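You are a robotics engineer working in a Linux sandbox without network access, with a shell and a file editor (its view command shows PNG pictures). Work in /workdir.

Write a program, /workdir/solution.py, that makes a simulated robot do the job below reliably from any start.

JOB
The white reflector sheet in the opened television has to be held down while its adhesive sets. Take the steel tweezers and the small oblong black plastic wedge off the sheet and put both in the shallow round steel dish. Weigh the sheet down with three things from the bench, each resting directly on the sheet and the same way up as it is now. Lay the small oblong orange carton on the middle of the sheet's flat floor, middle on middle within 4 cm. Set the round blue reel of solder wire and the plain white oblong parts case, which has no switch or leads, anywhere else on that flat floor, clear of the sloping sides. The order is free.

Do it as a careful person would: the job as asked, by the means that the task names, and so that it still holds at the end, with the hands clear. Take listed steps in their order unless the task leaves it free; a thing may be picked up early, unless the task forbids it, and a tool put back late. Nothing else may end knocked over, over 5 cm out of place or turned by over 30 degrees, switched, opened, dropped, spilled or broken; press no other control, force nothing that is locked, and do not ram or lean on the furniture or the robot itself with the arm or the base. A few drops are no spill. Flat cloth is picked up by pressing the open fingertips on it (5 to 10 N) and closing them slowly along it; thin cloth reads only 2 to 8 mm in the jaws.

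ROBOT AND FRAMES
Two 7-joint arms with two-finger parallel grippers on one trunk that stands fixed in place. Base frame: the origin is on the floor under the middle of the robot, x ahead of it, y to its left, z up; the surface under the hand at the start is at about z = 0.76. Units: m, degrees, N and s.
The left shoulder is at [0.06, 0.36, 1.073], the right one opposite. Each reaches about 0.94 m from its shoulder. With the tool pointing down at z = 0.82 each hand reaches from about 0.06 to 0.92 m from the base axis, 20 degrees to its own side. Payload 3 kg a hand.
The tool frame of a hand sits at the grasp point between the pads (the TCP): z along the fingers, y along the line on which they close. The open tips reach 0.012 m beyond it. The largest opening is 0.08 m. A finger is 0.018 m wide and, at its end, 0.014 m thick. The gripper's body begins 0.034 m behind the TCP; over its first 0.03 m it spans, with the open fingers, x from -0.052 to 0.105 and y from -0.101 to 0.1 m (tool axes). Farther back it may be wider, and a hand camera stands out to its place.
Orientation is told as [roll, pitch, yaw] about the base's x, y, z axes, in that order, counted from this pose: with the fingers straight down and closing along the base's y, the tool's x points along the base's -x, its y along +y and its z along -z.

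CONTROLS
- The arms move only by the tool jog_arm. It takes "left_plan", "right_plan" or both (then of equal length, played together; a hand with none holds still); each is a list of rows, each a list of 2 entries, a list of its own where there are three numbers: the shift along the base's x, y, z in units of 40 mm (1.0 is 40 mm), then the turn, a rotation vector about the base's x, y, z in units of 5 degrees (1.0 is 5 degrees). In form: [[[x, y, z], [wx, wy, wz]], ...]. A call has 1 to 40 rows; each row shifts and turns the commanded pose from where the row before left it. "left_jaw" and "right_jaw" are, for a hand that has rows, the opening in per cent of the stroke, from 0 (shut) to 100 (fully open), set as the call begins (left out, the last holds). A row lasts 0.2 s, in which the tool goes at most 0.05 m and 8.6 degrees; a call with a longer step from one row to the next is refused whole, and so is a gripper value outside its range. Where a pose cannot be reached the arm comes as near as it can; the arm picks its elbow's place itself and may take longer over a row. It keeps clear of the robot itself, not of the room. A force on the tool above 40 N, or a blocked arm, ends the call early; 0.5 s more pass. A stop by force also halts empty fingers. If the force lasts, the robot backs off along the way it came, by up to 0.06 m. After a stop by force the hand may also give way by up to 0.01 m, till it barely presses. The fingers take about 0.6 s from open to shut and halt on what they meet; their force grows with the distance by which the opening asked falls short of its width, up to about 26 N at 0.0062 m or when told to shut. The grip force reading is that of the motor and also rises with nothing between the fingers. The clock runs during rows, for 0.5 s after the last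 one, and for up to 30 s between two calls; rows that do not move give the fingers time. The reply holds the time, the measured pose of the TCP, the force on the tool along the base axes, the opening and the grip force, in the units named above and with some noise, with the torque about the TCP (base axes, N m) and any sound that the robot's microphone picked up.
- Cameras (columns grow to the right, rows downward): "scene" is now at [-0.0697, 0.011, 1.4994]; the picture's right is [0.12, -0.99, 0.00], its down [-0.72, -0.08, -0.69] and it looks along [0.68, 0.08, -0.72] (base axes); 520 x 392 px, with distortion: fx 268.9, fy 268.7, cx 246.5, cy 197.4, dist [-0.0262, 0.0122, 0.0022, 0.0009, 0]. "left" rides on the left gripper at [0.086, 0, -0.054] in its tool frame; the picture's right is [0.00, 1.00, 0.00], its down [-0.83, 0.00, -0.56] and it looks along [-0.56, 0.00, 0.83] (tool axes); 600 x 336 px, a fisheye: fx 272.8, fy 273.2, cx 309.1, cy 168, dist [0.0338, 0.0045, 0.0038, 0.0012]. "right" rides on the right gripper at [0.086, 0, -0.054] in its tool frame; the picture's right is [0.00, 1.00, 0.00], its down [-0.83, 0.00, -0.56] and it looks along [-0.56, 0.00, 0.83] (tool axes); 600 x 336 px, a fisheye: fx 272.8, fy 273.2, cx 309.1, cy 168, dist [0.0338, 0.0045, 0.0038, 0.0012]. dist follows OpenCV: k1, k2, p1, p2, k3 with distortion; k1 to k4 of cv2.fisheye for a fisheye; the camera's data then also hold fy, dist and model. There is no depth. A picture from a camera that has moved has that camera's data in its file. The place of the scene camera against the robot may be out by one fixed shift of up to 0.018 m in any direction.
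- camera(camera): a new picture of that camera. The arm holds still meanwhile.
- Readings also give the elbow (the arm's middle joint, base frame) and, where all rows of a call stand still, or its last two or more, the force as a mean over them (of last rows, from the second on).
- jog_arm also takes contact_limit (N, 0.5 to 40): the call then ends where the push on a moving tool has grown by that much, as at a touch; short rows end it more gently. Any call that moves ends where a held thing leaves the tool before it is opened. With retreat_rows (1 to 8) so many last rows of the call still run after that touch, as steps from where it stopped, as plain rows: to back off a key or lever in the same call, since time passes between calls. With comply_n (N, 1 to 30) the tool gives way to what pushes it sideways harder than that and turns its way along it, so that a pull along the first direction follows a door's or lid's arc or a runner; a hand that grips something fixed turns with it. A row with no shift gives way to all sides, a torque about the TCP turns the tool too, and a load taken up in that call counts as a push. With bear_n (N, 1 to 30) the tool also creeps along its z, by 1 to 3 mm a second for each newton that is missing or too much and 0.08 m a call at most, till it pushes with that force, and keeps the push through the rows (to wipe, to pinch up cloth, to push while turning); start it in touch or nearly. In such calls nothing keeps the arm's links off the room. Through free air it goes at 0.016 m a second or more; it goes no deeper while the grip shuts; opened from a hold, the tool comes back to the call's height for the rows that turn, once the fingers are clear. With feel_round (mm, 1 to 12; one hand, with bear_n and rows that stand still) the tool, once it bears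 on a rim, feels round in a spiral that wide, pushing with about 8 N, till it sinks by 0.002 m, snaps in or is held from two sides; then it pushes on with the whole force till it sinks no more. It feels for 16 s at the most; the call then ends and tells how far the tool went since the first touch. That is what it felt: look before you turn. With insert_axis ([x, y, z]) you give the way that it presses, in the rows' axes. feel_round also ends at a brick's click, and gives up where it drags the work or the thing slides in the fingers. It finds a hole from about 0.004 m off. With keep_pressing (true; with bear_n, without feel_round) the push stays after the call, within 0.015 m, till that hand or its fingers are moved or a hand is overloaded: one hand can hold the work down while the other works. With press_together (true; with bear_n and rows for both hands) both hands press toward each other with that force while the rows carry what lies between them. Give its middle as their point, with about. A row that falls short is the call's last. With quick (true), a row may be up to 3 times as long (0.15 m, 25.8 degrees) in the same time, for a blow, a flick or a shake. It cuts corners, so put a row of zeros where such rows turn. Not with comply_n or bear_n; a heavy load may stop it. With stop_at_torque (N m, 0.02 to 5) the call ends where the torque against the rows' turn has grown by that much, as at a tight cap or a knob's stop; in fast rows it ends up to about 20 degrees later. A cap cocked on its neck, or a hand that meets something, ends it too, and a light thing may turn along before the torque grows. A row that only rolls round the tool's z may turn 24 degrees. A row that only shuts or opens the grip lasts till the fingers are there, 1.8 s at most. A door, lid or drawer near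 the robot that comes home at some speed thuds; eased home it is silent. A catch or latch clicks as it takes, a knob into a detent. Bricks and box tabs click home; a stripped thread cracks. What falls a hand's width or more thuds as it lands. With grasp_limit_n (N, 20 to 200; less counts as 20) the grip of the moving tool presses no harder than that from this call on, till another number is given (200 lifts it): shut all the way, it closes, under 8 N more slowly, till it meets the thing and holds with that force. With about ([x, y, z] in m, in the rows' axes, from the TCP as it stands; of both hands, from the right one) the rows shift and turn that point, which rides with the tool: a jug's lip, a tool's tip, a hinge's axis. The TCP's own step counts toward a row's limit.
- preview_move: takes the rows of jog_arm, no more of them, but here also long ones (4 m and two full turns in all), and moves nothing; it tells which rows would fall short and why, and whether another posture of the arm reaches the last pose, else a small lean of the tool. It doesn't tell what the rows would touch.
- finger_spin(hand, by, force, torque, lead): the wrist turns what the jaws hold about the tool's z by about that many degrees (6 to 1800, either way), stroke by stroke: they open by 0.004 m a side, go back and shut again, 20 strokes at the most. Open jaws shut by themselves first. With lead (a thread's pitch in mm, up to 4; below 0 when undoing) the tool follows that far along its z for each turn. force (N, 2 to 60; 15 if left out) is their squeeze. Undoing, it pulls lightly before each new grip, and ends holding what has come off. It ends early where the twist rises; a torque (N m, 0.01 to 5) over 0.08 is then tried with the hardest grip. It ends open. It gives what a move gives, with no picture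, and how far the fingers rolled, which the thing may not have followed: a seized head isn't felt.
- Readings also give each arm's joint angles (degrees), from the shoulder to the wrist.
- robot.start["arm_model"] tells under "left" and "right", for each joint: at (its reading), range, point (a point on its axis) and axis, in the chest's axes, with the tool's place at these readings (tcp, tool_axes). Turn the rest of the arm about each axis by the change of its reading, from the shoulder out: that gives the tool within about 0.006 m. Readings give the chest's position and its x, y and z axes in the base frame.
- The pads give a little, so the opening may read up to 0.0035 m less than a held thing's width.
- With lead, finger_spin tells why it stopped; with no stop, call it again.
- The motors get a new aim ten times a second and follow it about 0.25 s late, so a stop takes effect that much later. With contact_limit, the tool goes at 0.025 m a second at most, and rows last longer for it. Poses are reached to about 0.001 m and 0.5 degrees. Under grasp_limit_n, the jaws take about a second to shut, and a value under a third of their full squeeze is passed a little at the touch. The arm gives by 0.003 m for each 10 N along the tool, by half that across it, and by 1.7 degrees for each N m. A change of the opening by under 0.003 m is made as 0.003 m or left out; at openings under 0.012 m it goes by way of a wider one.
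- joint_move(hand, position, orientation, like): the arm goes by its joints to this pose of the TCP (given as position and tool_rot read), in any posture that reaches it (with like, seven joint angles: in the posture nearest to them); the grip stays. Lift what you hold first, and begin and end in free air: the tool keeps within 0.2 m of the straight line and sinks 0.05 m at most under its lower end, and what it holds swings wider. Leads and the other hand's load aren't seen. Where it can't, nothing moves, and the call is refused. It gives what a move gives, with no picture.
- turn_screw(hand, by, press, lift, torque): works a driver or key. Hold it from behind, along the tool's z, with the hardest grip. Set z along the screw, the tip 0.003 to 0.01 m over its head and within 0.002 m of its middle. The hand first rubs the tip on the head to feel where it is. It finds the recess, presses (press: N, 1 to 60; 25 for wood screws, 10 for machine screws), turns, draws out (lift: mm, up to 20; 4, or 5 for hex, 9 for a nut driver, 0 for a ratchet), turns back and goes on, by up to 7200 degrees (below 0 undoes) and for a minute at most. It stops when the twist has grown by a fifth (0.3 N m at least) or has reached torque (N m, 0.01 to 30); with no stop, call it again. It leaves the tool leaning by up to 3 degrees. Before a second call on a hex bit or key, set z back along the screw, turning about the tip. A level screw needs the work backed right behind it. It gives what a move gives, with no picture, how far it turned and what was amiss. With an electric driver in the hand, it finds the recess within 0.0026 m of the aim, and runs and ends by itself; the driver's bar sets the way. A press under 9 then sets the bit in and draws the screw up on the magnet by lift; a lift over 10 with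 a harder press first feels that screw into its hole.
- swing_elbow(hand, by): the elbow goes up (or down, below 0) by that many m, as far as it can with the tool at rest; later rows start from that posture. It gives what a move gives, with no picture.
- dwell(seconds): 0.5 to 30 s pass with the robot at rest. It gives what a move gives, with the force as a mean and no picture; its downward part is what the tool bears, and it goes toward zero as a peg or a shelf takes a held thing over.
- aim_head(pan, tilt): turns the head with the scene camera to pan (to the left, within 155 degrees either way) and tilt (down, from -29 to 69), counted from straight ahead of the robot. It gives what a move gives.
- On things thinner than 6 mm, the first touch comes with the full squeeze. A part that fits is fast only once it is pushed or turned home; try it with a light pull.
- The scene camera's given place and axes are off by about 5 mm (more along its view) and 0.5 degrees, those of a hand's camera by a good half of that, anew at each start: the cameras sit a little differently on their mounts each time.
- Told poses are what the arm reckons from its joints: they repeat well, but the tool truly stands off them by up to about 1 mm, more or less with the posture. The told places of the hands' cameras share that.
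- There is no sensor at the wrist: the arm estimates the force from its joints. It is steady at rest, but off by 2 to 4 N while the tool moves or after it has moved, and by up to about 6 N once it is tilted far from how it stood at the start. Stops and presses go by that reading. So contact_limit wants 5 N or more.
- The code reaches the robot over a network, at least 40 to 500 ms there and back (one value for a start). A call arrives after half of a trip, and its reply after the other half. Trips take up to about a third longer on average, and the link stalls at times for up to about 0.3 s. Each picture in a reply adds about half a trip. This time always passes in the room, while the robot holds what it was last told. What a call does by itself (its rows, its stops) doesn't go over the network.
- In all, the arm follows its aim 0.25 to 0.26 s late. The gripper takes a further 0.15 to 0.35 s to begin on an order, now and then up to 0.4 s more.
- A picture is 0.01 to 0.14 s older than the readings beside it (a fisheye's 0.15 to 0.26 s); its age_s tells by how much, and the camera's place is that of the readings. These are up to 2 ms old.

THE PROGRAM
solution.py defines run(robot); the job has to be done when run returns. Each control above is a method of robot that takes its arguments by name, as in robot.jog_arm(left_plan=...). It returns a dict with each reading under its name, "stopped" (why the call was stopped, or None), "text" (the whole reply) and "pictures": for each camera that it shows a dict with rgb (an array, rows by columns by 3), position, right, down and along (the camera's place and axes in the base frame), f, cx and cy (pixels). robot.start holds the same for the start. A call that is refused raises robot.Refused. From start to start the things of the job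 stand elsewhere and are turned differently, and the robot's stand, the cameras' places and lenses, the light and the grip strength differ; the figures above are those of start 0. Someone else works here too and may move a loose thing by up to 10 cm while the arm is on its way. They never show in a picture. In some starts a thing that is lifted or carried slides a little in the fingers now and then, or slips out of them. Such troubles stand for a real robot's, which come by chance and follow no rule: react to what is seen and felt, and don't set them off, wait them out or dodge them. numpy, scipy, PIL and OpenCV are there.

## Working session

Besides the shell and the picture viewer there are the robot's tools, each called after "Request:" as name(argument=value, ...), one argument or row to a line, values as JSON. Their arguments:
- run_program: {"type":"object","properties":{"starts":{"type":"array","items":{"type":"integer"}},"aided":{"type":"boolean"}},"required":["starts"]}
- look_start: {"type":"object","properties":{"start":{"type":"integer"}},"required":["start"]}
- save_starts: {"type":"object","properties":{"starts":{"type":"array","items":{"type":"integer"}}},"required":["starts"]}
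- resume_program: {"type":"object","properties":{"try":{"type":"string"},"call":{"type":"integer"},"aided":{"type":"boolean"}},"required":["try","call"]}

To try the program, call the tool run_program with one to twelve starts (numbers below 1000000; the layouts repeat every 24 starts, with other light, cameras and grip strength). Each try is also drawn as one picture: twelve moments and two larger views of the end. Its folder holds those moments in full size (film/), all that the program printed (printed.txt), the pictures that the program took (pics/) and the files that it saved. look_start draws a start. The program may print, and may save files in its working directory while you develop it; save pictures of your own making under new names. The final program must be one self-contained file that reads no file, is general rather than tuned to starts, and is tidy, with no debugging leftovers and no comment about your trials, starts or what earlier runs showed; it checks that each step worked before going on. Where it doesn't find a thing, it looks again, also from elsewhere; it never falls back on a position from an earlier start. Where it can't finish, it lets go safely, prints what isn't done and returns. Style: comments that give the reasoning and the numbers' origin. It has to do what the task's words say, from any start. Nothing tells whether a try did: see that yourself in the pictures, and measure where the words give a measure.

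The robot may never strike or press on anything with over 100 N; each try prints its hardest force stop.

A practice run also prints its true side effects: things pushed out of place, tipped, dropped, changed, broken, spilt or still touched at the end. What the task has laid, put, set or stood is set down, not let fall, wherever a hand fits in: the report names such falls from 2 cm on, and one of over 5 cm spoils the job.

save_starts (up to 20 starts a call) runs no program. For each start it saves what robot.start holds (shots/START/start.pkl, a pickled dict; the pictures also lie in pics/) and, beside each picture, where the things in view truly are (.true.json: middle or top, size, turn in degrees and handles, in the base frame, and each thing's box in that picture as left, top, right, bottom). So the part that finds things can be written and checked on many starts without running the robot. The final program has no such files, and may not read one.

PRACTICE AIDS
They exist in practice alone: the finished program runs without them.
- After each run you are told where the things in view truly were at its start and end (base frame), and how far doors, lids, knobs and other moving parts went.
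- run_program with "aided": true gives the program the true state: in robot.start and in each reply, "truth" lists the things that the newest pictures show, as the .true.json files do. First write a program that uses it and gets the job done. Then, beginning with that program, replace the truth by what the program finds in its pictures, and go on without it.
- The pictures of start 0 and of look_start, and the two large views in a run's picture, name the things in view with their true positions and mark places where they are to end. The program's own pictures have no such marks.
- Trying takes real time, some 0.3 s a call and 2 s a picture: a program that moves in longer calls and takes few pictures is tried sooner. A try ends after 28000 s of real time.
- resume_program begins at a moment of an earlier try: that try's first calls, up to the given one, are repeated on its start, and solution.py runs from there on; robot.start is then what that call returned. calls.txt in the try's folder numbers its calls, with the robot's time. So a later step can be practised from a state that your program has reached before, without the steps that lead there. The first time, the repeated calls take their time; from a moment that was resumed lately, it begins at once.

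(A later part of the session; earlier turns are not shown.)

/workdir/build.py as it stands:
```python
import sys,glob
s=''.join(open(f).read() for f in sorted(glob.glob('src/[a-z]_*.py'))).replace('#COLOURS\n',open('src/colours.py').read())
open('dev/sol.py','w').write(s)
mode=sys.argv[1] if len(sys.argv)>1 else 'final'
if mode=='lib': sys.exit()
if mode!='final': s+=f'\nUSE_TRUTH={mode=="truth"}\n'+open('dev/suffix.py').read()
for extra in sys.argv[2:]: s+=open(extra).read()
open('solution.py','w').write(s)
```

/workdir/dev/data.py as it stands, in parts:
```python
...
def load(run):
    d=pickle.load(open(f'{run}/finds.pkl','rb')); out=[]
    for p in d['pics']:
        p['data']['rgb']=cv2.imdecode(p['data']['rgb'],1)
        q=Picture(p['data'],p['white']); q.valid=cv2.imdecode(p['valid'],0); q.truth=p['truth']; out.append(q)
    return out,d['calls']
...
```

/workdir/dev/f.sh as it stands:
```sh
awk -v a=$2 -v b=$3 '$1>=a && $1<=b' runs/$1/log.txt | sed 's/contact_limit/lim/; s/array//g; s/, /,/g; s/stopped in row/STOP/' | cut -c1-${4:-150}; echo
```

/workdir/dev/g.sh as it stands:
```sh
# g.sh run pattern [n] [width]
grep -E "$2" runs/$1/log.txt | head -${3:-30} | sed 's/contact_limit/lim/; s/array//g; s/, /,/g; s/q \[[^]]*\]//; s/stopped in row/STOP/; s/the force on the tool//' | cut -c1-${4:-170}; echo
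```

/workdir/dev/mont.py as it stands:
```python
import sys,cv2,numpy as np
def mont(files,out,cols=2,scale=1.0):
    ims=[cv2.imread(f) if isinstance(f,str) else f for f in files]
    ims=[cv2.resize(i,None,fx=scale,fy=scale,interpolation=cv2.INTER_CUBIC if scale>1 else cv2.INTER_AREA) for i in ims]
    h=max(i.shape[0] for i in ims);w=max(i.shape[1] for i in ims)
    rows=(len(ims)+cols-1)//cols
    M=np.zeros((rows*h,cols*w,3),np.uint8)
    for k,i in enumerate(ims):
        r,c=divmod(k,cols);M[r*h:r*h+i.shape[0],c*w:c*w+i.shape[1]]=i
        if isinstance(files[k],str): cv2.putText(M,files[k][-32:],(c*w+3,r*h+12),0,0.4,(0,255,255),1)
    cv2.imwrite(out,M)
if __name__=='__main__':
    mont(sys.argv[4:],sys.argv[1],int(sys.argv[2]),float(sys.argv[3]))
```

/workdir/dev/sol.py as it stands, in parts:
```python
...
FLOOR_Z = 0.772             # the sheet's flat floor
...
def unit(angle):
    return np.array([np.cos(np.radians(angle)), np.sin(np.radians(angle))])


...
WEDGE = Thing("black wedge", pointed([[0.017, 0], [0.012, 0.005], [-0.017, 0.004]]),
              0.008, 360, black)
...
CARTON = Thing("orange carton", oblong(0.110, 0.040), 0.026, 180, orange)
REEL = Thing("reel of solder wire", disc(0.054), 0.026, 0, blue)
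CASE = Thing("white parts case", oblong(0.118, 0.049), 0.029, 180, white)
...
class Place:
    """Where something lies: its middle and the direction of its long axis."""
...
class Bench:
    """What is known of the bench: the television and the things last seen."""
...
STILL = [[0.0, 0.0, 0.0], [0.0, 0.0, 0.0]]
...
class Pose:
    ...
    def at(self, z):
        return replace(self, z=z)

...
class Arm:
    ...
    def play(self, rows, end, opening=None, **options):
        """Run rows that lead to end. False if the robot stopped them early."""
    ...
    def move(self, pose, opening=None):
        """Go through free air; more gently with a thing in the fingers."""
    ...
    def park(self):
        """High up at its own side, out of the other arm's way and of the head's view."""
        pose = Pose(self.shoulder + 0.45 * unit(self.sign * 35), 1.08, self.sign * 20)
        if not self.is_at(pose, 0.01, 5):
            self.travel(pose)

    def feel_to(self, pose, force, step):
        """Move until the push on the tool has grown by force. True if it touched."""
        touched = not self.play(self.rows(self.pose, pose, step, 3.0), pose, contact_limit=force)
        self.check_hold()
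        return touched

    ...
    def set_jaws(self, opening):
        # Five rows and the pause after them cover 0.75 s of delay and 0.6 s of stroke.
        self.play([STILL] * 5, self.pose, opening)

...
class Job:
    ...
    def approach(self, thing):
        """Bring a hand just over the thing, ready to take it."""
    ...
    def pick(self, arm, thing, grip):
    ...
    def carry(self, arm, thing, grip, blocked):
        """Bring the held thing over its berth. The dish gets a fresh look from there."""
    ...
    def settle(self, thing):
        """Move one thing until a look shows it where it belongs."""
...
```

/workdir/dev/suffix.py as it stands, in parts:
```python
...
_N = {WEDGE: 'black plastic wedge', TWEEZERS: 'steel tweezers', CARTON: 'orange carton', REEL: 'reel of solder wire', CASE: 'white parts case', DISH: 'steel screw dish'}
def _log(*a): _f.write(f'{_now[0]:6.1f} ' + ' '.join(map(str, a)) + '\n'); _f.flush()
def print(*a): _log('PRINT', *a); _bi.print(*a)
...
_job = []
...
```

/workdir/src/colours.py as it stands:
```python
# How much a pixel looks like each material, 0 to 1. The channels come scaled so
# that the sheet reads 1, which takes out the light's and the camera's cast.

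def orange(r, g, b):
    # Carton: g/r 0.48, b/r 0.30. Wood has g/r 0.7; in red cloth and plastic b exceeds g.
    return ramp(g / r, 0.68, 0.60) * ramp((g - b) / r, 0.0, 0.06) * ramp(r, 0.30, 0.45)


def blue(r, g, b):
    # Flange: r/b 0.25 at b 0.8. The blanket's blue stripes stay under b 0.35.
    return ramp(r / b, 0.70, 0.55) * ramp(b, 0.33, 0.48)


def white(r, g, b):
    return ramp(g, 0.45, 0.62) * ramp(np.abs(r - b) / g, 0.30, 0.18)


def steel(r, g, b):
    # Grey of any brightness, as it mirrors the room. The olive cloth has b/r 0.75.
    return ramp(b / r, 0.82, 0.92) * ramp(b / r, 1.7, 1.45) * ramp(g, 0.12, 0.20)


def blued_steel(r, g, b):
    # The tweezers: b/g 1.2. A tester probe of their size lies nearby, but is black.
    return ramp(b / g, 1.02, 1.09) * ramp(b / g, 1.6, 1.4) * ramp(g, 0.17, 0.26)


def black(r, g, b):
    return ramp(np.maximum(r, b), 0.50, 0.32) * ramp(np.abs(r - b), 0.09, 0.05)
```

Request:
run_program(
  starts=[7,15],
  aided=true,
)

```text
start 7: the program ran to its end; ended at 57 s after 30 calls; force stops 0; side effects: none; picture: runs/010_start7/film.png
truly, at the start (base frame, m): steel tweezers middle [0.489, 0.192, 0.773], turned -4.0 degrees; steel screw dish middle [0.536, -0.184, 0.774], turned 38.0 degrees; black plastic wedge middle [0.498, 0.08, 0.777], turned -91.0 degrees; orange carton middle [0.827, 0.013, 0.775], turned -154.0 degrees; backlight pan of the television top [0.495, 0.3, 0.773], turned -90.0 degrees; white parts case middle [0.4, -0.226, 0.777], turned -82.0 degrees; reel of solder wire middle [0.428, -0.354, 0.773], turned 110.0 degrees; heart pattern blanket middle [0.685, 0.193, 0.761], its own corners [[0.31, 0.683, 0.761], [0.31, -0.265, 0.761], [1.06, -0.265, 0.761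], [1.06, 0.532, 0.761]], 100% lying open; black lead of the LED tester middle [0.691, 0.279, 0.764]; red lead of the LED tester middle [0.681, 0.294, 0.764]; white reflector sheet middle [0.501, 0.299, 0.782], its own corners [[0.301, 0.648, 0.809], [0.301, -0.048, 0.809], [0.702, -0.048, 0.808], [0.702, 0.648, 0.808]], 100% lying open; opened television middle [0.5, 0.298, 0.788], turned -90.0 degrees; sprung leg of the steel tweezers middle [0.488, 0.192, 0.776], turned to 3.4 degrees (shut 0.0, open 4.0); black stand foot of the television middle [0.764, 0.429, 0.768], turned -164.0 degrees; red probe of the LED tester middle [0.65, -0.172, 0.766], turned -98.0 degrees; black probe of the LED tester middle [0.68, -0.172, 0.766], turned -98.0 degrees
truly, at the end (base frame, m): steel screw dish middle [0.536, -0.184, 0.774], turned 38.0 degrees; black plastic wedge middle [0.498, 0.08, 0.777], turned -91.0 degrees; orange carton middle [0.827, 0.013, 0.775], turned -154.0 degrees; backlight pan of the television top [0.495, 0.3, 0.773], turned -90.0 degrees; white parts case middle [0.4, -0.226, 0.777], turned -82.0 degrees; reel of solder wire middle [0.5, 0.509, 0.785], turned -135.0 degrees; red probe of the multimeter middle [0.472, 0.704, 0.764], turned 0.0 degrees; red lead of the multimeter middle [0.489, 0.689, 0.758]; black lead of the multimeter middle [0.449, 0.688, 0.746]; white diffuser plate middle [0.685, -0.595, 0.761], turned 0.0 degrees; white reflector sheet middle [0.502, 0.299, 0.782], its own corners [[0.302, 0.648, 0.808], [0.301, -0.047, 0.809], [0.702, -0.048, 0.808], [0.703, 0.647, 0.81]], 100% lying open; opened television middle [0.5, 0.299, 0.788], turned -90.0 degrees
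truly, parts that move: sprung leg of the steel tweezers turns from 0 (shut) to 4 (open) degrees: 3.4 at the start, 3.4 to 3.4 on the way, 3.4 at the end; top drawer of the chest slides from 0 (shut) to 380 (open) mm: 0 at the start, 0 to 0 on the way, 0 at the end; second drawer of the chest slides from 0 (shut) to 380 (open) mm: 0 at the start, 0 to 0 on the way, 0 at the end; red rocker switch of the LED tester turns from -12 (shut) to 12 (open) degrees: -12 at the start, -12 to -12 on the way, -12 at the end
Stopped: the reel of solder wire slipped out of the fingers.
Not done, or not seen in its place: black wedge, steel tweezers, orange carton, reel of solder wire, white parts case.

start 15: the program ran to its end; ended at 95 s after 66 calls; force stops 0; side effects: none; picture: runs/010_start15/film.png
truly, at the start (base frame, m): steel tweezers middle [0.439, 0.242, 0.773], turned -4.0 degrees; steel screw dish middle [0.496, -0.192, 0.774], turned -169.0 degrees; black plastic wedge middle [0.448, 0.13, 0.777], turned -91.0 degrees; orange carton middle [0.848, 0.071, 0.775], turned -31.0 degrees; backlight pan of the television top [0.445, 0.35, 0.773], turned -90.0 degrees; white parts case middle [0.279, -0.159, 0.777], turned 79.0 degrees; reel of solder wire middle [0.447, -0.304, 0.773], turned -23.0 degrees; heart pattern blanket middle [0.635, 0.243, 0.761], its own corners [[0.26, 0.733, 0.761], [0.26, -0.215, 0.761], [1.01, -0.215, 0.761], [1.01, 0.582, 0.761]], 100% lying open; red probe of the LED tester middle [0.6, -0.123, 0.766], turned -98.0 degrees; sprung leg of the steel tweezers middle [0.438, 0.242, 0.776], turned to 3.4 degrees (shut 0.0, open 4.0); black probe of the LED tester middle [0.63, -0.123, 0.766], turned -98.0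 degrees; black lead of the LED tester middle [0.641, 0.329, 0.764]; red lead of the LED tester middle [0.631, 0.344, 0.764]; white reflector sheet middle [0.451, 0.349, 0.782], its own corners [[0.251, 0.698, 0.809], [0.251, 0.002, 0.809], [0.652, 0.002, 0.808], [0.652, 0.698, 0.808]], 100% lying open; opened television middle [0.45, 0.348, 0.788], turned -90.0 degrees; white diffuser plate middle [0.635, -0.545, 0.761], turned 0.0 degrees
truly, at the end (base frame, m): steel screw dish middle [0.496, -0.192, 0.774], turned -169.0 degrees; black plastic wedge middle [0.449, 0.131, 0.778], turned -90.0 degrees; orange carton middle [0.848, 0.071, 0.775], turned -31.0 degrees; backlight pan of the television top [0.445, 0.35, 0.773], turned -90.0 degrees; white parts case middle [0.279, -0.159, 0.777], turned 79.0 degrees; reel of solder wire middle [0.441, 0.559, 0.785], turned 66.0 degrees; red probe of the multimeter middle [0.423, 0.754, 0.764], turned 0.0 degrees; red lead of the multimeter middle [0.439, 0.739, 0.758]; black lead of the multimeter middle [0.399, 0.738, 0.746]; white diffuser plate middle [0.635, -0.545, 0.761], turned 0.0 degrees; white reflector sheet middle [0.448, 0.35, 0.785], its own corners [[0.243, 0.695, 0.817], [0.255, -0.001, 0.809], [0.653, 0.007, 0.813], [0.641, 0.702, 0.814]], 100% lying open; opened television middle [0.45, 0.348, 0.788], turned -90.0 degrees; LED strip tester middle [0.732, 0.683, 0.78], turned -92.0 degrees; black stand foot of the television middle [0.714, 0.479, 0.768], turned -164.0 degrees
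truly, parts that move: sprung leg of the steel tweezers turns from 0 (shut) to 4 (open) degrees: 3.4 at the start, 3.3 to 3.4 on the way, 3.4 at the end; red rocker switch of the LED tester turns from -12 (shut) to 12 (open) degrees: -12 at the start, -12 to -12 on the way, -12 at the end; top drawer of the chest slides from 0 (shut) to 380 (open) mm: 0 at the start, 0 to 0 on the way, 0 at the end; second drawer of the chest slides from 0 (shut) to 380 (open) mm: 0 at the start, 0 to 0 on the way, 0 at the end
Not done, or not seen in its place: black wedge, steel tweezers, orange carton, reel of solder wire, white parts case.
```

```bash
cd /workdir && for s in 7 15; do sh dev/g.sh 010_start$s "RESULT|PRINT" 30 120; done
```

```text
  45.2 RESULT 0 gap 1.5 h 22.0 w 0.0525 early 0.0 - d [ 0. -3.] 0.785 0 [0.502,0.299,0.782]
  51.4 PRINT Stopped: the reel of solder wire slipped out of the fingers.
  57.1 PRINT Not done,or not seen in its place: black wedge,steel tweezers,orange carton,reel of solder wire,white parts

  40.3 RESULT 0 gap 1.5 h 22.0 w 0.053 early 0.0 - d [-1. -0.] 0.785 0 [0.451,0.349,0.782]
  52.2 RESULT 1 gap 1.5 h 22.8 w 0.053 early 0.0 - d [-0. -0.] 0.785 0 [0.451,0.349,0.782]
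  64.3 RESULT 2 gap 1.5 h 29.9 w 0.0524 early 0.0 - d [-1. -1.] 0.785 0 [0.451,0.349,0.782]
  76.9 RESULT 3 gap 1.5 h 25.0 w 0.0524 early 0.0 - d [-1. -3.] 0.785 0 [0.452,0.349,0.782]
  89.3 RESULT 4 gap 1.5 h 20.7 w 0.0527 early 0.0 - d [1. 2.] 0.785 0 [0.448,0.35,0.785]
  94.6 PRINT Not done,or not seen in its place: black wedge,steel tweezers,orange carton,reel of solder wire,white parts
```

```bash
cd /workdir && sh dev/f.sh 010_start7 39 52 220; sh dev/f.sh 010_start15 77 90 130; python3 dev/mont.py /tmp/m.png 3 1 $(ls runs/010_start15/pics/*left.png | tail -5) $(ls runs/010_start7/pics/*left.png | tail -1)
```

```text
  39.5   jog left 3 {'lim': 10} [0.502,0.5117,0.8011] [0.0,21.8,-90.1] F [0.8,-0.1,-0.1] w 0.0525 q [12,21,-29,143,-42,17,-65]  
  41.8   jog left 8 {'lim': 5} [0.5023,0.5113,0.7962] [0.2,21.8,-90.1] F [-0.7,-0.5,3.6] w 0.0525 q [12,22,-29,143,-42,16,-64]  
  44.1   jog left 5 {'left_jaw': 97.5} [0.5022,0.5115,0.7951] [0.1,21.8,-90.1] F [-0.3,0.1,1.3] w 0.0785 q [12,22,-29,143,-42,16,-64]  
  45.2   jog left 2 {} [0.5018,0.5115,0.8292] [0.1,21.8,-90.1] F [-0.7,-0.7,0.7] w 0.0785 q [12,16,-29,144,-41,20,-67]  
  45.2 RESULT 0 gap 1.5 h 22.0 w 0.0525 early 0.0 - d [ 0. -3.] 0.785 0 [0.502,0.299,0.782]
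  46.7   jog left 2 {} [0.5018,0.5105,0.8289] [0.1,21.8,-90.1] F [-0.5,-0.8,0.9] w 0.0785 q [12,16,-29,144,-41,21,-66]  
  47.8   jog left 2 {} [0.5011,0.5103,0.7968] [0.1,21.8,-90.1] F [-0.5,-0.1,1.1] w 0.0785 q [12,22,-29,143,-43,16,-64]  
  50.0   jog left 5 {'left_jaw': 0.0} [0.5011,0.5102,0.7968] [0.1,21.8,-90.1] F [-0.3,0.0,0.9] w 0.0525 q [12,22,-29,143,-43,16,-64]  
  50.0    gripped 0.0525
  51.4   jog left 2 {} [0.5015,0.5102,0.8189] [0.1,21.8,-90.1] F [-0.4,0.1,0.3] w 0.0177 q [12,18,-28,144,-42,19,-66] STOP 2 (left hand): the held thing left the tool; the commanded pose is now the measured one 
  51.4 PRINT Stopped: the reel of solder wire slipped out of the fingers.
  51.4 WITHDRAW

  77.9   jog left 2 {} [0.4548,0.5345,0.8287] [0.2,22.1,-90.0] F [-0.6,1.1,-0.4] w 0.0784 q [-3,11,-21,150,-57,20,-59]  
  78.9   jog left 2 {} [0.4541,0.5348,0.7915] [0.2,22.2,-90.0] F [2.2,0.0,0.6] w 0.0784 q [-2,19,-23,147,-63,15,-51]  
  80.8   jog left 5 {'left_jaw': 0.0} [0.454,0.5348,0.7913] [0.2,22.1,-90.0] F [2.8,0.6,0.3] w 0.0527 q [-2,19,-22,147,-63,15,-51]
  80.8    gripped 0.0527
  81.8   jog left 2 {} [0.4542,0.5349,0.8184] [0.1,22.1,-90.0] F [0.3,-0.2,-2.6] w 0.0527 q [-3,13,-21,149,-58,18,-57]  
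  83.0   jog left 3 {} [0.4396,0.5577,0.8084] [0.2,22.1,-90.0] F [2.3,-0.6,0.2] w 0.0527 q [-4,15,-24,149,-64,15,-56]  
  84.3   jog left 3 {'lim': 10} [0.4398,0.5576,0.7992] [0.2,22.1,-89.9] F [1.8,-0.4,0.3] w 0.0527 q [-4,17,-24,148,-65,14,-53]  
  86.4   jog left 8 {'lim': 5} [0.4398,0.5575,0.7934] [0.2,22.1,-90.0] F [1.0,0.6,1.3] w 0.0527 q [-4,18,-25,148,-66,13,-52]  
  88.4   jog left 5 {'left_jaw': 97.5} [0.4398,0.5576,0.7934] [0.2,22.1,-90.0] F [0.3,0.8,1.5] w 0.0778 q [-4,18,-25,148,-66,13,-5
  89.3   jog left 2 {} [0.4397,0.5573,0.8285] [0.2,22.1,-90.1] F [2.4,1.1,-0.7] w 0.0778 q [-5,11,-23,150,-60,18,-60]  
  89.3 RESULT 4 gap 1.5 h 20.7 w 0.0527 early 0.0 - d [1. 2.] 0.785 0 [0.448,0.35,0.785]
  89.3 WITHDRAW
```

View /tmp/m.png

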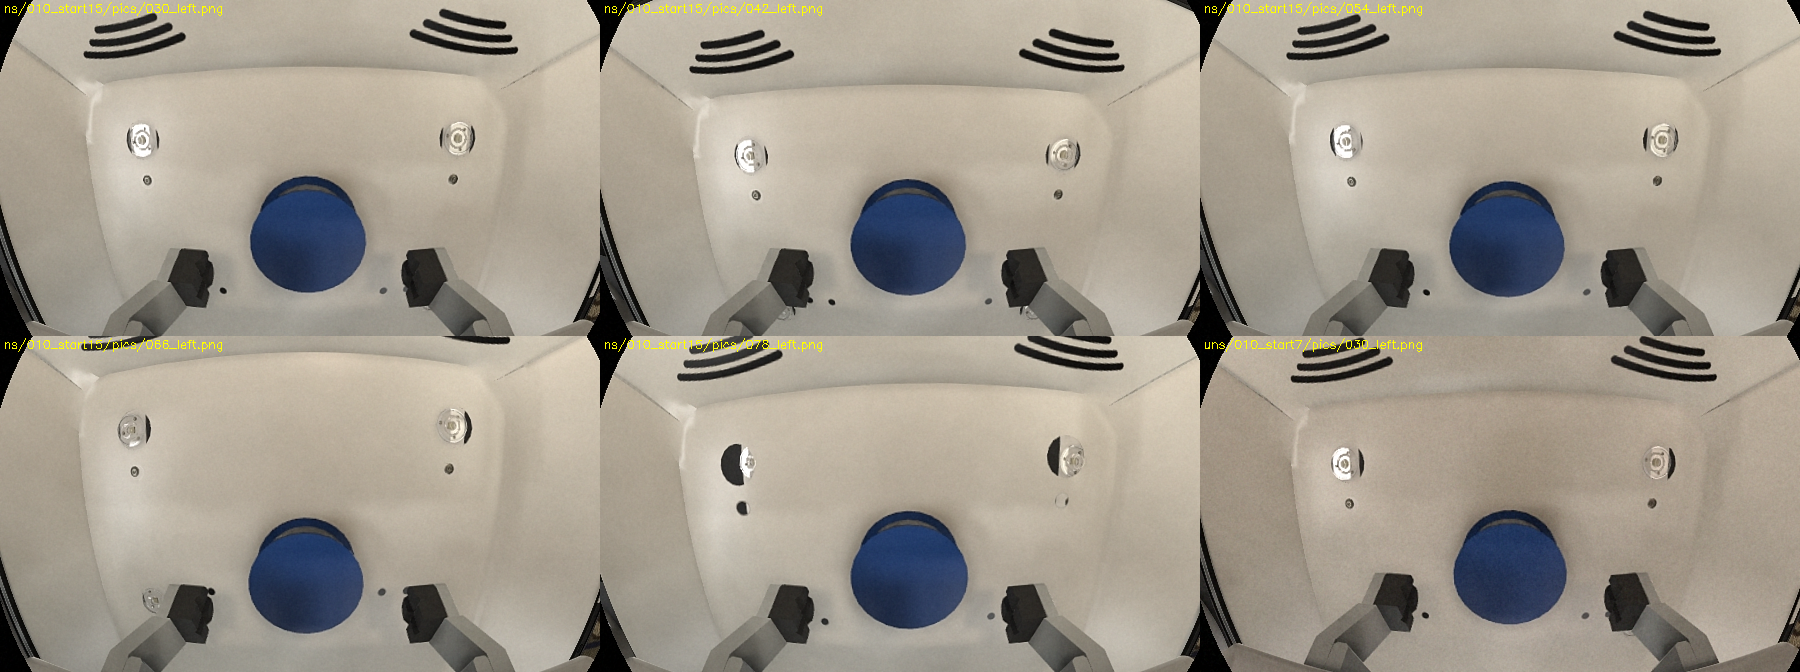

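```bash
cd /workdir
cat > dev/x_reel.py <<'E'

def _work(self):
    rob = self.robot
    for a in self.arms: a.park()
    rob.aim_head(pan=0, tilt=50); rob.camera(camera='scene')
    b = self.bench = Bench(Place(np.array(_T['opened television']['centre'][:2]), -90)); _job.append(self)
    for t, n in _N.items():
        if n in _T: b.at[t] = Place(np.array(_T[n]['centre'][:2]), _T[n]['yaw'] if t.period else 0)
    rng = np.random.default_rng(int(b.at[REEL].xy[0] * 1000))
    corners = lambda: np.array(next(v for k, v in _T['white reflector sheet'].items() if 'corner' in k))
    c = corners()
    for t in (WEDGE, CASE, CARTON):
        self.settle(t); _log('RESULT', t.name, np.abs(corners() - c).max().round(3)); c = corners()
    arm, grip = self.approach(REEL); self.pick(arm, REEL, grip)
    berth = self.carry(arm, REEL, grip, []); h = grip.pose.z - .760
    for i in range(22):
        gap = (-2, 1.5)[i % 2]
        try:
            pose = replace(berth.pose, xy=berth.pose.xy + rng.uniform(-.02, .02, 2), z=FLOOR_Z + h + gap / 1000)
            arm.move(pose.at(FLOOR_Z + h + .005))
            rob.camera(camera=arm.side); d0 = np.abs(corners() - c).max(); c = corners()
            arm.feel_to(pose, 5, .001); st = arm.reply['stopped']; w = arm.opening; z = arm.pose.z - FLOOR_Z - h
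        except Slipped: st = 'slip'; w = z = d0 = 0
        arm.held = None; arm.play([STILL] * 2, arm.pose, .078)
        rob.camera(camera=arm.side); d1 = np.abs(corners() - c).max(); c = corners()
        r = _T[_N[REEL]]; s = _T['white reflector sheet']
        _log('RESULT', 'gap', gap, 'h%.0f' % (h * 1000), 'w', w, 'SPIKE' if st and '40 N' in st else st[:4] if st else '-', 'd', ((r['centre'][:2] - pose.xy) * 1000).round(), r['centre'][2], r['tilt'], 'sheet %.0f %.0f' % (d0 * 1000, d1 * 1000), s['centre'][2])
        if r['centre'][2] > .79 or s['centre'][2] > .788: break
        h = rng.uniform(.020, .027)
        g = replace(pose, xy=np.array(r['centre'][:2]) + rng.uniform(-.003, .003) * unit(pose.yaw), z=FLOOR_Z + h)
        arm.move(g); arm.set_jaws(0.); arm.held = REEL
        try: arm.move(g.at(g.z + .007))
        except Slipped: _log('RESULT slip'); arm.set_jaws(.078); arm.move(g); arm.set_jaws(0.); arm.held = REEL; arm.move(g.at(g.z + .007))
    arm.feel_to(arm.pose.at(arm.pose.z - .006), 5, .001); arm.held = None; arm.set_jaws(.078)
Job.work = _work
E
python3 build.py truth dev/x_reel.py; python3 -c "
import json
for t in json.load(open('shots/0/pics/000_scene.true.json'))['things']:
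    if 'sheet' in t['name']: print(t)"
```

```text
{'name': 'white reflector sheet', 'centre': [0.401, 0.299, 0.782], 'corners': [[0.6, -0.05, 0.809], [0.6, 0.65, 0.809], [0.203, 0.65, 0.809], [0.203, -0.05, 0.809]], 'top_z': 0.813, 'own_corners': [[0.201, 0.648, 0.809], [0.201, -0.048, 0.809], [0.602, -0.048, 0.808], [0.602, 0.648, 0.808]], 'lies_open': 1.0, 'box': [62, 184, 284, 307]}
```

Request:
run_program(
  starts=[1,2,5,6],
  aided=true,
)

```text
start 1: the program ran to its end; ended at 328 s after 270 calls; force stops 0; side effects: none; picture: runs/011_start1/film.png
truly, at the start (base frame, m): steel tweezers middle [0.389, 0.242, 0.773], turned -4.0 degrees; steel screw dish middle [0.454, -0.153, 0.774], turned -90.0 degrees; black plastic wedge middle [0.398, 0.13, 0.777], turned -90.0 degrees; orange carton middle [0.716, 0.336, 0.775], turned -51.0 degrees; backlight pan of the television top [0.395, 0.35, 0.773], turned -90.0 degrees; white parts case middle [0.272, -0.138, 0.777], turned -48.0 degrees; reel of solder wire middle [0.39, -0.262, 0.773], turned -88.0 degrees; white reflector sheet middle [0.401, 0.349, 0.782], its own corners [[0.201, 0.698, 0.809], [0.201, 0.002, 0.809], [0.602, 0.002, 0.808], [0.602, 0.698, 0.808]], 100% lying open; opened television middle [0.4, 0.348, 0.788], turned -90.0 degrees; red lead of the LED tester middle [0.581, 0.344, 0.764]; black lead of the LED tester middle [0.591, 0.329, 0.764]; black probe of the LED tester middle [0.58, -0.123, 0.766], turned -98.0 degrees; red probe of the LED tester middle [0.55, -0.123, 0.766], turned -98.0 degrees; heart pattern blanket middle [0.585, 0.243, 0.761], its own corners [[0.21, 0.733, 0.761], [0.21, -0.215, 0.761], [0.96, -0.215, 0.761], [0.96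, 0.582, 0.761]], 100% lying open; sprung leg of the steel tweezers middle [0.388, 0.242, 0.776], turned to 3.4 degrees (shut 0.0, open 4.0); black stand foot of the television middle [0.664, 0.479, 0.768], turned -164.0 degrees
truly, at the end (base frame, m): steel tweezers middle [0.388, 0.24, 0.773], turned -4.0 degrees; steel screw dish middle [0.454, -0.153, 0.774], turned -90.0 degrees; black plastic wedge middle [0.464, -0.153, 0.77], turned -90.0 degrees; orange carton middle [0.394, 0.347, 0.785], turned -90.0 degrees; backlight pan of the television top [0.395, 0.35, 0.773], turned -90.0 degrees; white parts case middle [0.394, 0.526, 0.786], turned -90.0 degrees; reel of solder wire middle [0.388, 0.121, 0.785], turned -59.0 degrees; red lead of the multimeter middle [0.389, 0.739, 0.758]; white diffuser plate middle [0.585, -0.545, 0.761], turned 0.0 degrees; black lead of the multimeter middle [0.349, 0.738, 0.746]; white reflector sheet middle [0.401, 0.347, 0.782], its own corners [[0.201, 0.696, 0.809], [0.201, 0.0, 0.808], [0.601, 0.0, 0.809], [0.602, 0.696, 0.808]], 100% lying open; opened television middle [0.4, 0.348, 0.788], turned -90.0 degrees; LED strip tester middle [0.682, 0.683, 0.78], turned -92.0 degrees; black stand foot of the television middle [0.664, 0.479, 0.768], turned -164.0 degrees; red lead of the LED tester middle [0.581, 0.344, 0.764]
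truly, parts that move: sprung leg of the steel tweezers turns from 0 (shut) to 4 (open) degrees: 3.4 at the start, 3.3 to 3.4 on the way, 3.4 at the end; red rocker switch of the LED tester turns from -12 (shut) to 12 (open) degrees: -12 at the start, -12 to -12 on the way, -12 at the end; top drawer of the chest slides from 0 (shut) to 380 (open) mm: 0 at the start, 0 to 0 on the way, 0 at the end
Not done, or not seen in its place: steel tweezers, reel of solder wire.

start 2: the program ran to its end; ended at 423 s after 270 calls; force stops 0; side effects: none; picture: runs/011_start2/film.png
truly, at the start (base frame, m): steel tweezers middle [0.389, 0.142, 0.773], turned -4.0 degrees; steel screw dish middle [0.259, -0.295, 0.774], turned 178.0 degrees; black plastic wedge middle [0.398, 0.03, 0.777], turned -83.0 degrees; orange carton middle [0.702, -0.032, 0.775], turned 165.0 degrees; backlight pan of the television top [0.395, 0.25, 0.773], turned -90.0 degrees; white parts case middle [0.457, -0.289, 0.777], turned -169.0 degrees; reel of solder wire middle [0.414, -0.403, 0.773], turned 22.0 degrees; black lead of the LED tester middle [0.591, 0.229, 0.764]; red lead of the LED tester middle [0.581, 0.244, 0.764]; heart pattern blanket middle [0.585, 0.143, 0.761], its own corners [[0.21, 0.633, 0.761], [0.21, -0.315, 0.761], [0.96, -0.315, 0.761], [0.96, 0.482, 0.761]], 100% lying open; red probe of the LED tester middle [0.55, -0.223, 0.766], turned -98.0 degrees; black probe of the LED tester middle [0.58, -0.223, 0.766], turned -98.0 degrees; black stand foot of the television middle [0.664, 0.379, 0.768], turned -164.0 degrees; white reflector sheet middle [0.401, 0.249, 0.782], its own corners [[0.201, 0.598, 0.809], [0.201, -0.098, 0.809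], [0.602, -0.098, 0.808], [0.602, 0.598, 0.808]], 100% lying open; opened television middle [0.4, 0.248, 0.788], turned -90.0 degrees; sprung leg of the steel tweezers middle [0.388, 0.142, 0.776], turned to 3.4 degrees (shut 0.0, open 4.0)
truly, at the end (base frame, m): steel tweezers middle [0.39, 0.14, 0.773], turned -4.0 degrees; steel screw dish middle [0.259, -0.295, 0.774], turned 178.0 degrees; black plastic wedge middle [0.271, -0.295, 0.77], turned -90.0 degrees; orange carton middle [0.394, 0.247, 0.785], turned 90.0 degrees; backlight pan of the television top [0.395, 0.25, 0.773], turned -90.0 degrees; white parts case middle [0.394, 0.427, 0.786], turned -90.0 degrees; reel of solder wire middle [0.403, 0.021, 0.785], turned 57.0 degrees; red lead of the multimeter middle [0.389, 0.639, 0.758]; black lead of the multimeter middle [0.349, 0.638, 0.746]; white diffuser plate middle [0.585, -0.645, 0.761], turned 0.0 degrees; LED strip tester middle [0.682, 0.583, 0.78], turned -92.0 degrees; range dial of the multimeter middle [0.691, 0.78, 0.809], turned to -0.0 degrees (shut -180.0, open 180.0)
truly, parts that move: sprung leg of the steel tweezers turns from 0 (shut) to 4 (open) degrees: 3.4 at the start, 3.3 to 3.4 on the way, 3.4 at the end; range dial of the multimeter turns from -180 (shut) to 180 (open) degrees: -0 at the start, -0 to -0 on the way, -0 at the end; red rocker switch of the LED tester turns from -12 (shut) to 12 (open) degrees: -12 at the start, -12 to -12 on the way, -12 at the end; top drawer of the chest slides from 0 (shut) to 380 (open) mm: 0 at the start, 0 to 0 on the way, 0 at the end
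Not done, or not seen in its place: steel tweezers, reel of solder wire.

start 5: the program ran to its end; ended at 343 s after 271 calls; force stops 0; side effects: none; picture: runs/011_start5/film.png
truly, at the start (base frame, m): steel tweezers middle [0.389, 0.142, 0.773], turned -4.0 degrees; steel screw dish middle [0.463, -0.217, 0.774], turned 175.0 degrees; black plastic wedge middle [0.398, 0.03, 0.777], turned -91.0 degrees; orange carton middle [0.8, -0.08, 0.775], turned 10.0 degrees; backlight pan of the television top [0.395, 0.25, 0.773], turned -90.0 degrees; white parts case middle [0.31, -0.174, 0.777], turned -174.0 degrees; reel of solder wire middle [0.497, -0.399, 0.773], turned 38.0 degrees; white reflector sheet middle [0.401, 0.249, 0.782], its own corners [[0.201, 0.598, 0.809], [0.201, -0.098, 0.809], [0.602, -0.098, 0.808], [0.602, 0.598, 0.808]], 100% lying open; opened television middle [0.4, 0.248, 0.788], turned -90.0 degrees; heart pattern blanket middle [0.585, 0.143, 0.761], its own corners [[0.21, 0.633, 0.761], [0.21, -0.315, 0.761], [0.96, -0.315, 0.761], [0.96, 0.482, 0.761]], 100% lying open; sprung leg of the steel tweezers middle [0.388, 0.142, 0.776], turned to 3.4 degrees (shut 0.0, open 4.0); black lead of the LED tester middle [0.591, 0.229, 0.764]; red lead of the LED tester middle [0.581, 0.244, 0.764]; red probe of the LED tester middle [0.55, -0.223, 0.766], turned -98.0 degrees; black probe of the LED tester middle [0.58, -0.223, 0.766], turned -98.0 degrees; black stand foot of the television middle [0.664, 0.379, 0.768], turned -164.0 degrees
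truly, at the end (base frame, m): steel tweezers middle [0.39, 0.14, 0.773], turned -4.0 degrees; steel screw dish middle [0.463, -0.217, 0.774], turned 176.0 degrees; black plastic wedge middle [0.453, -0.217, 0.77], turned -90.0 degrees; orange carton middle [0.393, 0.25, 0.785], turned 91.0 degrees; backlight pan of the television top [0.395, 0.25, 0.773], turned -90.0 degrees; white parts case middle [0.395, 0.426, 0.786], turned -90.0 degrees; reel of solder wire middle [0.388, 0.026, 0.785], turned 81.0 degrees; red lead of the multimeter middle [0.389, 0.639, 0.758]; black lead of the multimeter middle [0.349, 0.638, 0.746]; white diffuser plate middle [0.585, -0.645, 0.761], turned 0.0 degrees; LED strip tester middle [0.682, 0.583, 0.78], turned -92.0 degrees; range dial of the multimeter middle [0.691, 0.78, 0.809], turned to -0.0 degrees (shut -180.0, open 180.0)
truly, parts that move: sprung leg of the steel tweezers turns from 0 (shut) to 4 (open) degrees: 3.4 at the start, 3.3 to 3.4 on the way, 3.4 at the end; range dial of the multimeter turns from -180 (shut) to 180 (open) degrees: -0 at the start, -0 to -0 on the way, -0 at the end; red rocker switch of the LED tester turns from -12 (shut) to 12 (open) degrees: -12 at the start, -12 to -12 on the way, -12 at the end; top drawer of the chest slides from 0 (shut) to 380 (open) mm: 0 at the start, 0 to 0 on the way, 0 at the end
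Not done, or not seen in its place: steel tweezers, reel of solder wire.

start 6: the program ran to its end; ended at 392 s after 271 calls; force stops 0; side effects: none; picture: runs/011_start6/film.png
truly, at the start (base frame, m): steel tweezers middle [0.389, 0.192, 0.773], turned -4.0 degrees; steel screw dish middle [0.448, -0.177, 0.774], turned 38.0 degrees; black plastic wedge middle [0.398, 0.08, 0.777], turned -90.0 degrees; orange carton middle [0.74, -0.01, 0.775], turned 131.0 degrees; backlight pan of the television top [0.395, 0.3, 0.773], turned -90.0 degrees; white parts case middle [0.273, -0.251, 0.777], turned 160.0 degrees; reel of solder wire middle [0.412, -0.301, 0.773], turned -83.0 degrees; heart pattern blanket middle [0.585, 0.193, 0.761], its own corners [[0.21, 0.683, 0.761], [0.21, -0.265, 0.761], [0.96, -0.265, 0.761], [0.96, 0.532, 0.761]], 100% lying open; black lead of the LED tester middle [0.591, 0.279, 0.764]; red lead of the LED tester middle [0.581, 0.294, 0.764]; sprung leg of the steel tweezers middle [0.388, 0.192, 0.776], turned to 3.4 degrees (shut 0.0, open 4.0); white reflector sheet middle [0.401, 0.299, 0.782], its own corners [[0.201, 0.648, 0.809], [0.201, -0.048, 0.809], [0.602, -0.048, 0.808], [0.602, 0.648, 0.808]], 100% lying open; opened television middle [0.4, 0.298, 0.788], turned -90.0 degrees; black probe of the LED tester middle [0.58, -0.172, 0.766], turned -98.0 degrees; red probe of the LED tester middle [0.55, -0.172, 0.766], turned -98.0 degrees; black stand foot of the television middle [0.664, 0.429, 0.768], turned -164.0 degrees
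truly, at the end (base frame, m): steel tweezers middle [0.388, 0.191, 0.774], turned -5.0 degrees; steel screw dish middle [0.448, -0.177, 0.774], turned 38.0 degrees; black plastic wedge middle [0.437, -0.177, 0.77], turned -90.0 degrees; orange carton middle [0.396, 0.298, 0.785], turned 90.0 degrees; backlight pan of the television top [0.395, 0.3, 0.773], turned -90.0 degrees; white parts case middle [0.395, 0.476, 0.786], turned 91.0 degrees; reel of solder wire middle [0.384, 0.104, 0.784], turned -49.0 degrees; red lead of the multimeter middle [0.389, 0.689, 0.758]; black lead of the multimeter middle [0.349, 0.688, 0.746]; white diffuser plate middle [0.585, -0.595, 0.761], turned 0.0 degrees; LED strip tester middle [0.682, 0.633, 0.78], turned -92.0 degrees; black stand foot of the television middle [0.664, 0.429, 0.768], turned -164.0 degrees; range dial of the multimeter middle [0.691, 0.83, 0.809], turned to -0.0 degrees (shut -180.0, open 180.0); white reflector sheet middle [0.401, 0.298, 0.782], its own corners [[0.201, 0.647, 0.809], [0.201, -0.049, 0.809], [0.601, -0.049, 0.808], [0.602, 0.647, 0.808]], 100% lying open; opened television middle [0.4, 0.298, 0.788], turned -90.0 degrees
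truly, parts that move: sprung leg of the steel tweezers turns from 0 (shut) to 4 (open) degrees: 3.4 at the start, 3.3 to 3.4 on the way, 3.4 at the end; red rocker switch of the LED tester turns from -12 (shut) to 12 (open) degrees: -12 at the start, -12 to -12 on the way, -12 at the end; range dial of the multimeter turns from -180 (shut) to 180 (open) degrees: -0 at the start, -0 to -0 on the way, -0 at the end; top drawer of the chest slides from 0 (shut) to 380 (open) mm: 0 at the start, 0 to 0 on the way, 0 at the end; second drawer of the chest slides from 0 (shut) to 380 (open) mm: 0 at the start, 0 to 0 on the way, 0 at the end
Not done, or not seen in its place: steel tweezers, reel of solder wire.
```

```bash
cd /workdir && for s in 1 2 5 6; do grep -E "RESULT|PRINT Note|PRINT Stop" runs/011_start$s/log.txt | cut -c15-110 | sed 's/\. /,/; s/\.\]/]/; s/  */ /g'; echo; done
```

```text
black wedge 0.0
white parts case 0.002
orange carton 0.0
gap -2 h22 w 0.0524 - d [1,1] 0.785 0 sheet 0 1 0.782
gap 1.5 h25 w 0.0526 - d [ 0,-1] 0.785 0 sheet 2 1 0.782
gap -2 h27 w 0.0524 stop d [0,1] 0.785 0 sheet 3 1 0.782
gap 1.5 h21 w 0.0523 - d [1,2] 0.785 0 sheet 4 1 0.782
gap -2 h25 w 0.0524 stop d [ 1,-2] 0.784 0 sheet 5 2 0.782
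gap 1.5 h22 w 0.0524 - d [0,3] 0.785 2 sheet 1 2 0.782
gap -2 h26 w 0.0521 stop d [-0,-1] 0.785 2 sheet 2 1 0.782
gap 1.5 h20 w 0.0521 - d [ 0,-2] 0.785 0 sheet 2 2 0.782
gap -2 h20 w 0.0527 stop d [2,3] 0.785 1 sheet 3 2 0.782
gap 1.5 h21 w 0.0526 - d [ 0,-1] 0.785 1 sheet 3 2 0.782
gap -2 h22 w 0.0524 stop d [ 2,-1] 0.785 2 sheet 4 1 0.782
gap 1.5 h22 w 0.0527 - d [-0, 1] 0.785 2 sheet 4 4 0.782
gap -2 h26 w 0.0524 - d [-0, 3] 0.785 0 sheet 2 3 0.782
gap 1.5 h25 w 0.0526 - d [ 0,-2] 0.785 0 sheet 4 1 0.782
gap -2 h25 w 0.0526 stop d [ 1,-3] 0.785 0 sheet 3 2 0.782
gap 1.5 h26 w 0.0526 - d [ 1,-1] 0.785 0 sheet 4 1 0.782
gap -2 h24 w 0.0523 stop d [1,3] 0.785 0 sheet 3 2 0.782
gap 1.5 h24 w 0.0524 - d [ 0,-1] 0.785 0 sheet 4 1 0.782
gap -2 h27 w 0.0526 stop d [-0, 2] 0.785 0 sheet 2 1 0.782
gap 1.5 h23 w 0.0524 - d [ 1,-3] 0.785 1 sheet 3 1 0.782
gap -2 h24 w 0.0523 - d [-0, 2] 0.785 0 sheet 2 1 0.782
gap 1.5 h23 w 0.0523 - d [1,0] 0.784 1 sheet 3 2 0.782

black wedge 0.0
white parts case 0.0
orange carton 0.0
gap -2 h22 w 0.053 - d [-1, 1] 0.784 0 sheet 0 0 0.782
gap 1.5 h24 w 0.0527 - d [-1,-0] 0.785 1 sheet 2 2 0.782
gap -2 h26 w 0.0527 stop d [-1, 1] 0.785 1 sheet 2 1 0.782
gap 1.5 h21 w 0.053 - d [-0, 3] 0.785 0 sheet 3 2 0.782
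gap -2 h23 w 0.053 - d [1,3] 0.785 0 sheet 4 2 0.782
gap 1.5 h22 w 0.0527 - d [-0, 2] 0.785 1 sheet 3 1 0.782
gap -2 h26 w 0.0527 stop d [-0, 2] 0.785 0 sheet 5 2 0.782
gap 1.5 h24 w 0.0527 - d [0,3] 0.785 0 sheet 3 0 0.782
gap -2 h22 w 0.0527 stop d [-0, 2] 0.785 0 sheet 3 1 0.782
gap 1.5 h24 w 0.0527 - d [-0,-4] 0.785 1 sheet 2 2 0.782
gap -2 h25 w 0.0527 - d [1,3] 0.785 0 sheet 4 2 0.782
gap 1.5 h20 w 0.0394 - d [1,7] 0.785 0 sheet 3 0 0.782
gap -2 h23 w 0.0527 stop d [-1, 3] 0.785 0 sheet 0 1 0.782
gap 1.5 h25 w 0.0527 - d [-1,-0] 0.785 0 sheet 1 1 0.782
gap -2 h21 w 0.053 - d [ 0,-1] 0.785 1 sheet 2 1 0.782
gap 1.5 h21 w 0.053 - d [ 2,-3] 0.785 1 sheet 3 2 0.782
gap -2 h24 w 0.0524 stop d [-0, 1] 0.785 1 sheet 4 2 0.782
gap 1.5 h22 w 0.0524 - d [-1,-0] 0.785 1 sheet 4 2 0.782
gap -2 h24 w 0.0524 - d [1,1] 0.784 1 sheet 4 1 0.782
gap 1.5 h24 w 0.0524 - d [-1,-0] 0.785 2 sheet 5 2 0.782
gap -2 h26 w 0.0527 stop d [ 2,-0] 0.785 1 sheet 3 2 0.782
gap 1.5 h24 w 0.0527 - d [-2, 3] 0.784 1 sheet 5 2 0.782

black wedge 0.001
white parts case 0.002
orange carton 0.0
gap -2 h22 w 0.0525 - d [-1, 2] 0.785 0 sheet 0 1 0.782
gap 1.5 h26 w 0.0528 - d [-0,-1] 0.785 0 sheet 1 0 0.782
gap -2 h22 w 0.0525 stop d [-0,-3] 0.785 0 sheet 2 0 0.782
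gap 1.5 h20 w 0.0531 - d [-0, 1] 0.785 0 sheet 0 2 0.782
gap -2 h22 w 0.0525 stop d [-1, 1] 0.785 0 sheet 0 3 0.782
gap 1.5 h22 w 0.0525 - d [-0,-2] 0.785 0 sheet 1 0 0.782
gap -2 h24 w 0.0528 stop d [-1,-2] 0.784 0 sheet 0 3 0.782
gap 1.5 h22 w 0.0525 - d [ 0,-4] 0.785 0 sheet 1 0 0.782
gap -2 h21 w 0.0528 - d [1,0] 0.785 0 sheet 2 1 0.782
gap 1.5 h21 w 0.0531 - d [ 1,-0] 0.785 1 sheet 4 2 0.782
gap -2 h26 w 0.0528 stop d [-0,-1] 0.785 2 sheet 2 1 0.782
gap 1.5 h22 w 0.0531 - d [-2, 1] 0.785 1 sheet 3 1 0.782
gap -2 h21 w 0.0525 stop d [-1,-2] 0.785 1 sheet 3 2 0.782
gap 1.5 h24 w 0.0525 - d [1,3] 0.785 1 sheet 3 1 0.782
gap -2 h23 w 0.0525 stop d [0,0] 0.785 0 sheet 2 2 0.782
gap 1.5 h26 w 0.0528 - d [-1,-3] 0.785 0 sheet 3 1 0.782
gap -2 h22 w 0.0521 stop d [ 3,-0] 0.785 0 sheet 3 1 0.782
gap 1.5 h20 w 0.0531 - d [-1,-2] 0.785 0 sheet 3 1 0.782
gap -2 h25 w 0.0528 stop d [-0,-1] 0.784 0 sheet 2 1 0.782
gap 1.5 h25 w 0.0528 stop d [3,1] 0.785 1 sheet 3 1 0.782
gap -2 h26 w 0.0528 stop d [-0, 3] 0.785 0 sheet 1 3 0.782
gap 1.5 h26 w 0.0528 - d [-1, 2] 0.785 0 sheet 3 1 0.782

black wedge 0.001
white parts case 0.001
orange carton 0.003
gap -2 h22 w 0.0526 - d [-0, 1] 0.785 0 sheet 0 2 0.782
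gap 1.5 h21 w 0.053 - d [0,2] 0.785 0 sheet 0 2 0.782
gap -2 h24 w 0.0526 - d [0,3] 0.785 0 sheet 2 2 0.782
gap 1.5 h25 w 0.0526 - d [ 1,-1] 0.785 0 sheet 4 1 0.782
gap -2 h22 w 0.0526 stop d [0,1] 0.785 0 sheet 3 3 0.782
gap 1.5 h25 w 0.0526 - d [0,0] 0.785 0 sheet 4 0 0.782
gap -2 h25 w 0.0526 stop d [-0, 3] 0.785 0 sheet 1 0 0.782
gap 1.5 h25 w 0.0526 - d [0,1] 0.785 0 sheet 3 0 0.782
gap -2 h23 w 0.0526 stop d [ 0,-1] 0.785 0 sheet 3 0 0.782
gap 1.5 h25 w 0.0526 - d [-0,-0] 0.785 0 sheet 0 1 0.782
gap -2 h21 w 0.053 stop d [-0, 2] 0.785 1 sheet 4 0 0.782
gap 1.5 h22 w 0.0523 - d [-0,-2] 0.785 0 sheet 3 3 0.783
gap -2 h23 w 0.0519 - d [-2, 1] 0.785 0 sheet 5 3 0.782
gap 1.5 h23 w 0.0523 - d [-0,-1] 0.785 1 sheet 2 1 0.782
gap -2 h23 w 0.0523 stop d [-0,-3] 0.785 1 sheet 4 3 0.782
gap 1.5 h20 w 0.053 - d [-0,-1] 0.785 1 sheet 2 2 0.782
gap -2 h26 w 0.0526 stop d [ 2,-2] 0.785 2 sheet 2 2 0.782
gap 1.5 h24 w 0.0526 - d [-1,-2] 0.785 0 sheet 3 1 0.782
gap -2 h27 w 0.0526 stop d [-0, 2] 0.785 0 sheet 2 0 0.782
gap 1.5 h24 w 0.0526 - d [0,3] 0.785 0 sheet 0 0 0.782
gap -2 h22 w 0.0526 stop d [ 0,-0] 0.784 0 sheet 0 2 0.782
gap 1.5 h27 w 0.0526 - d [-1,-1] 0.784 0 sheet 3 3 0.782
```

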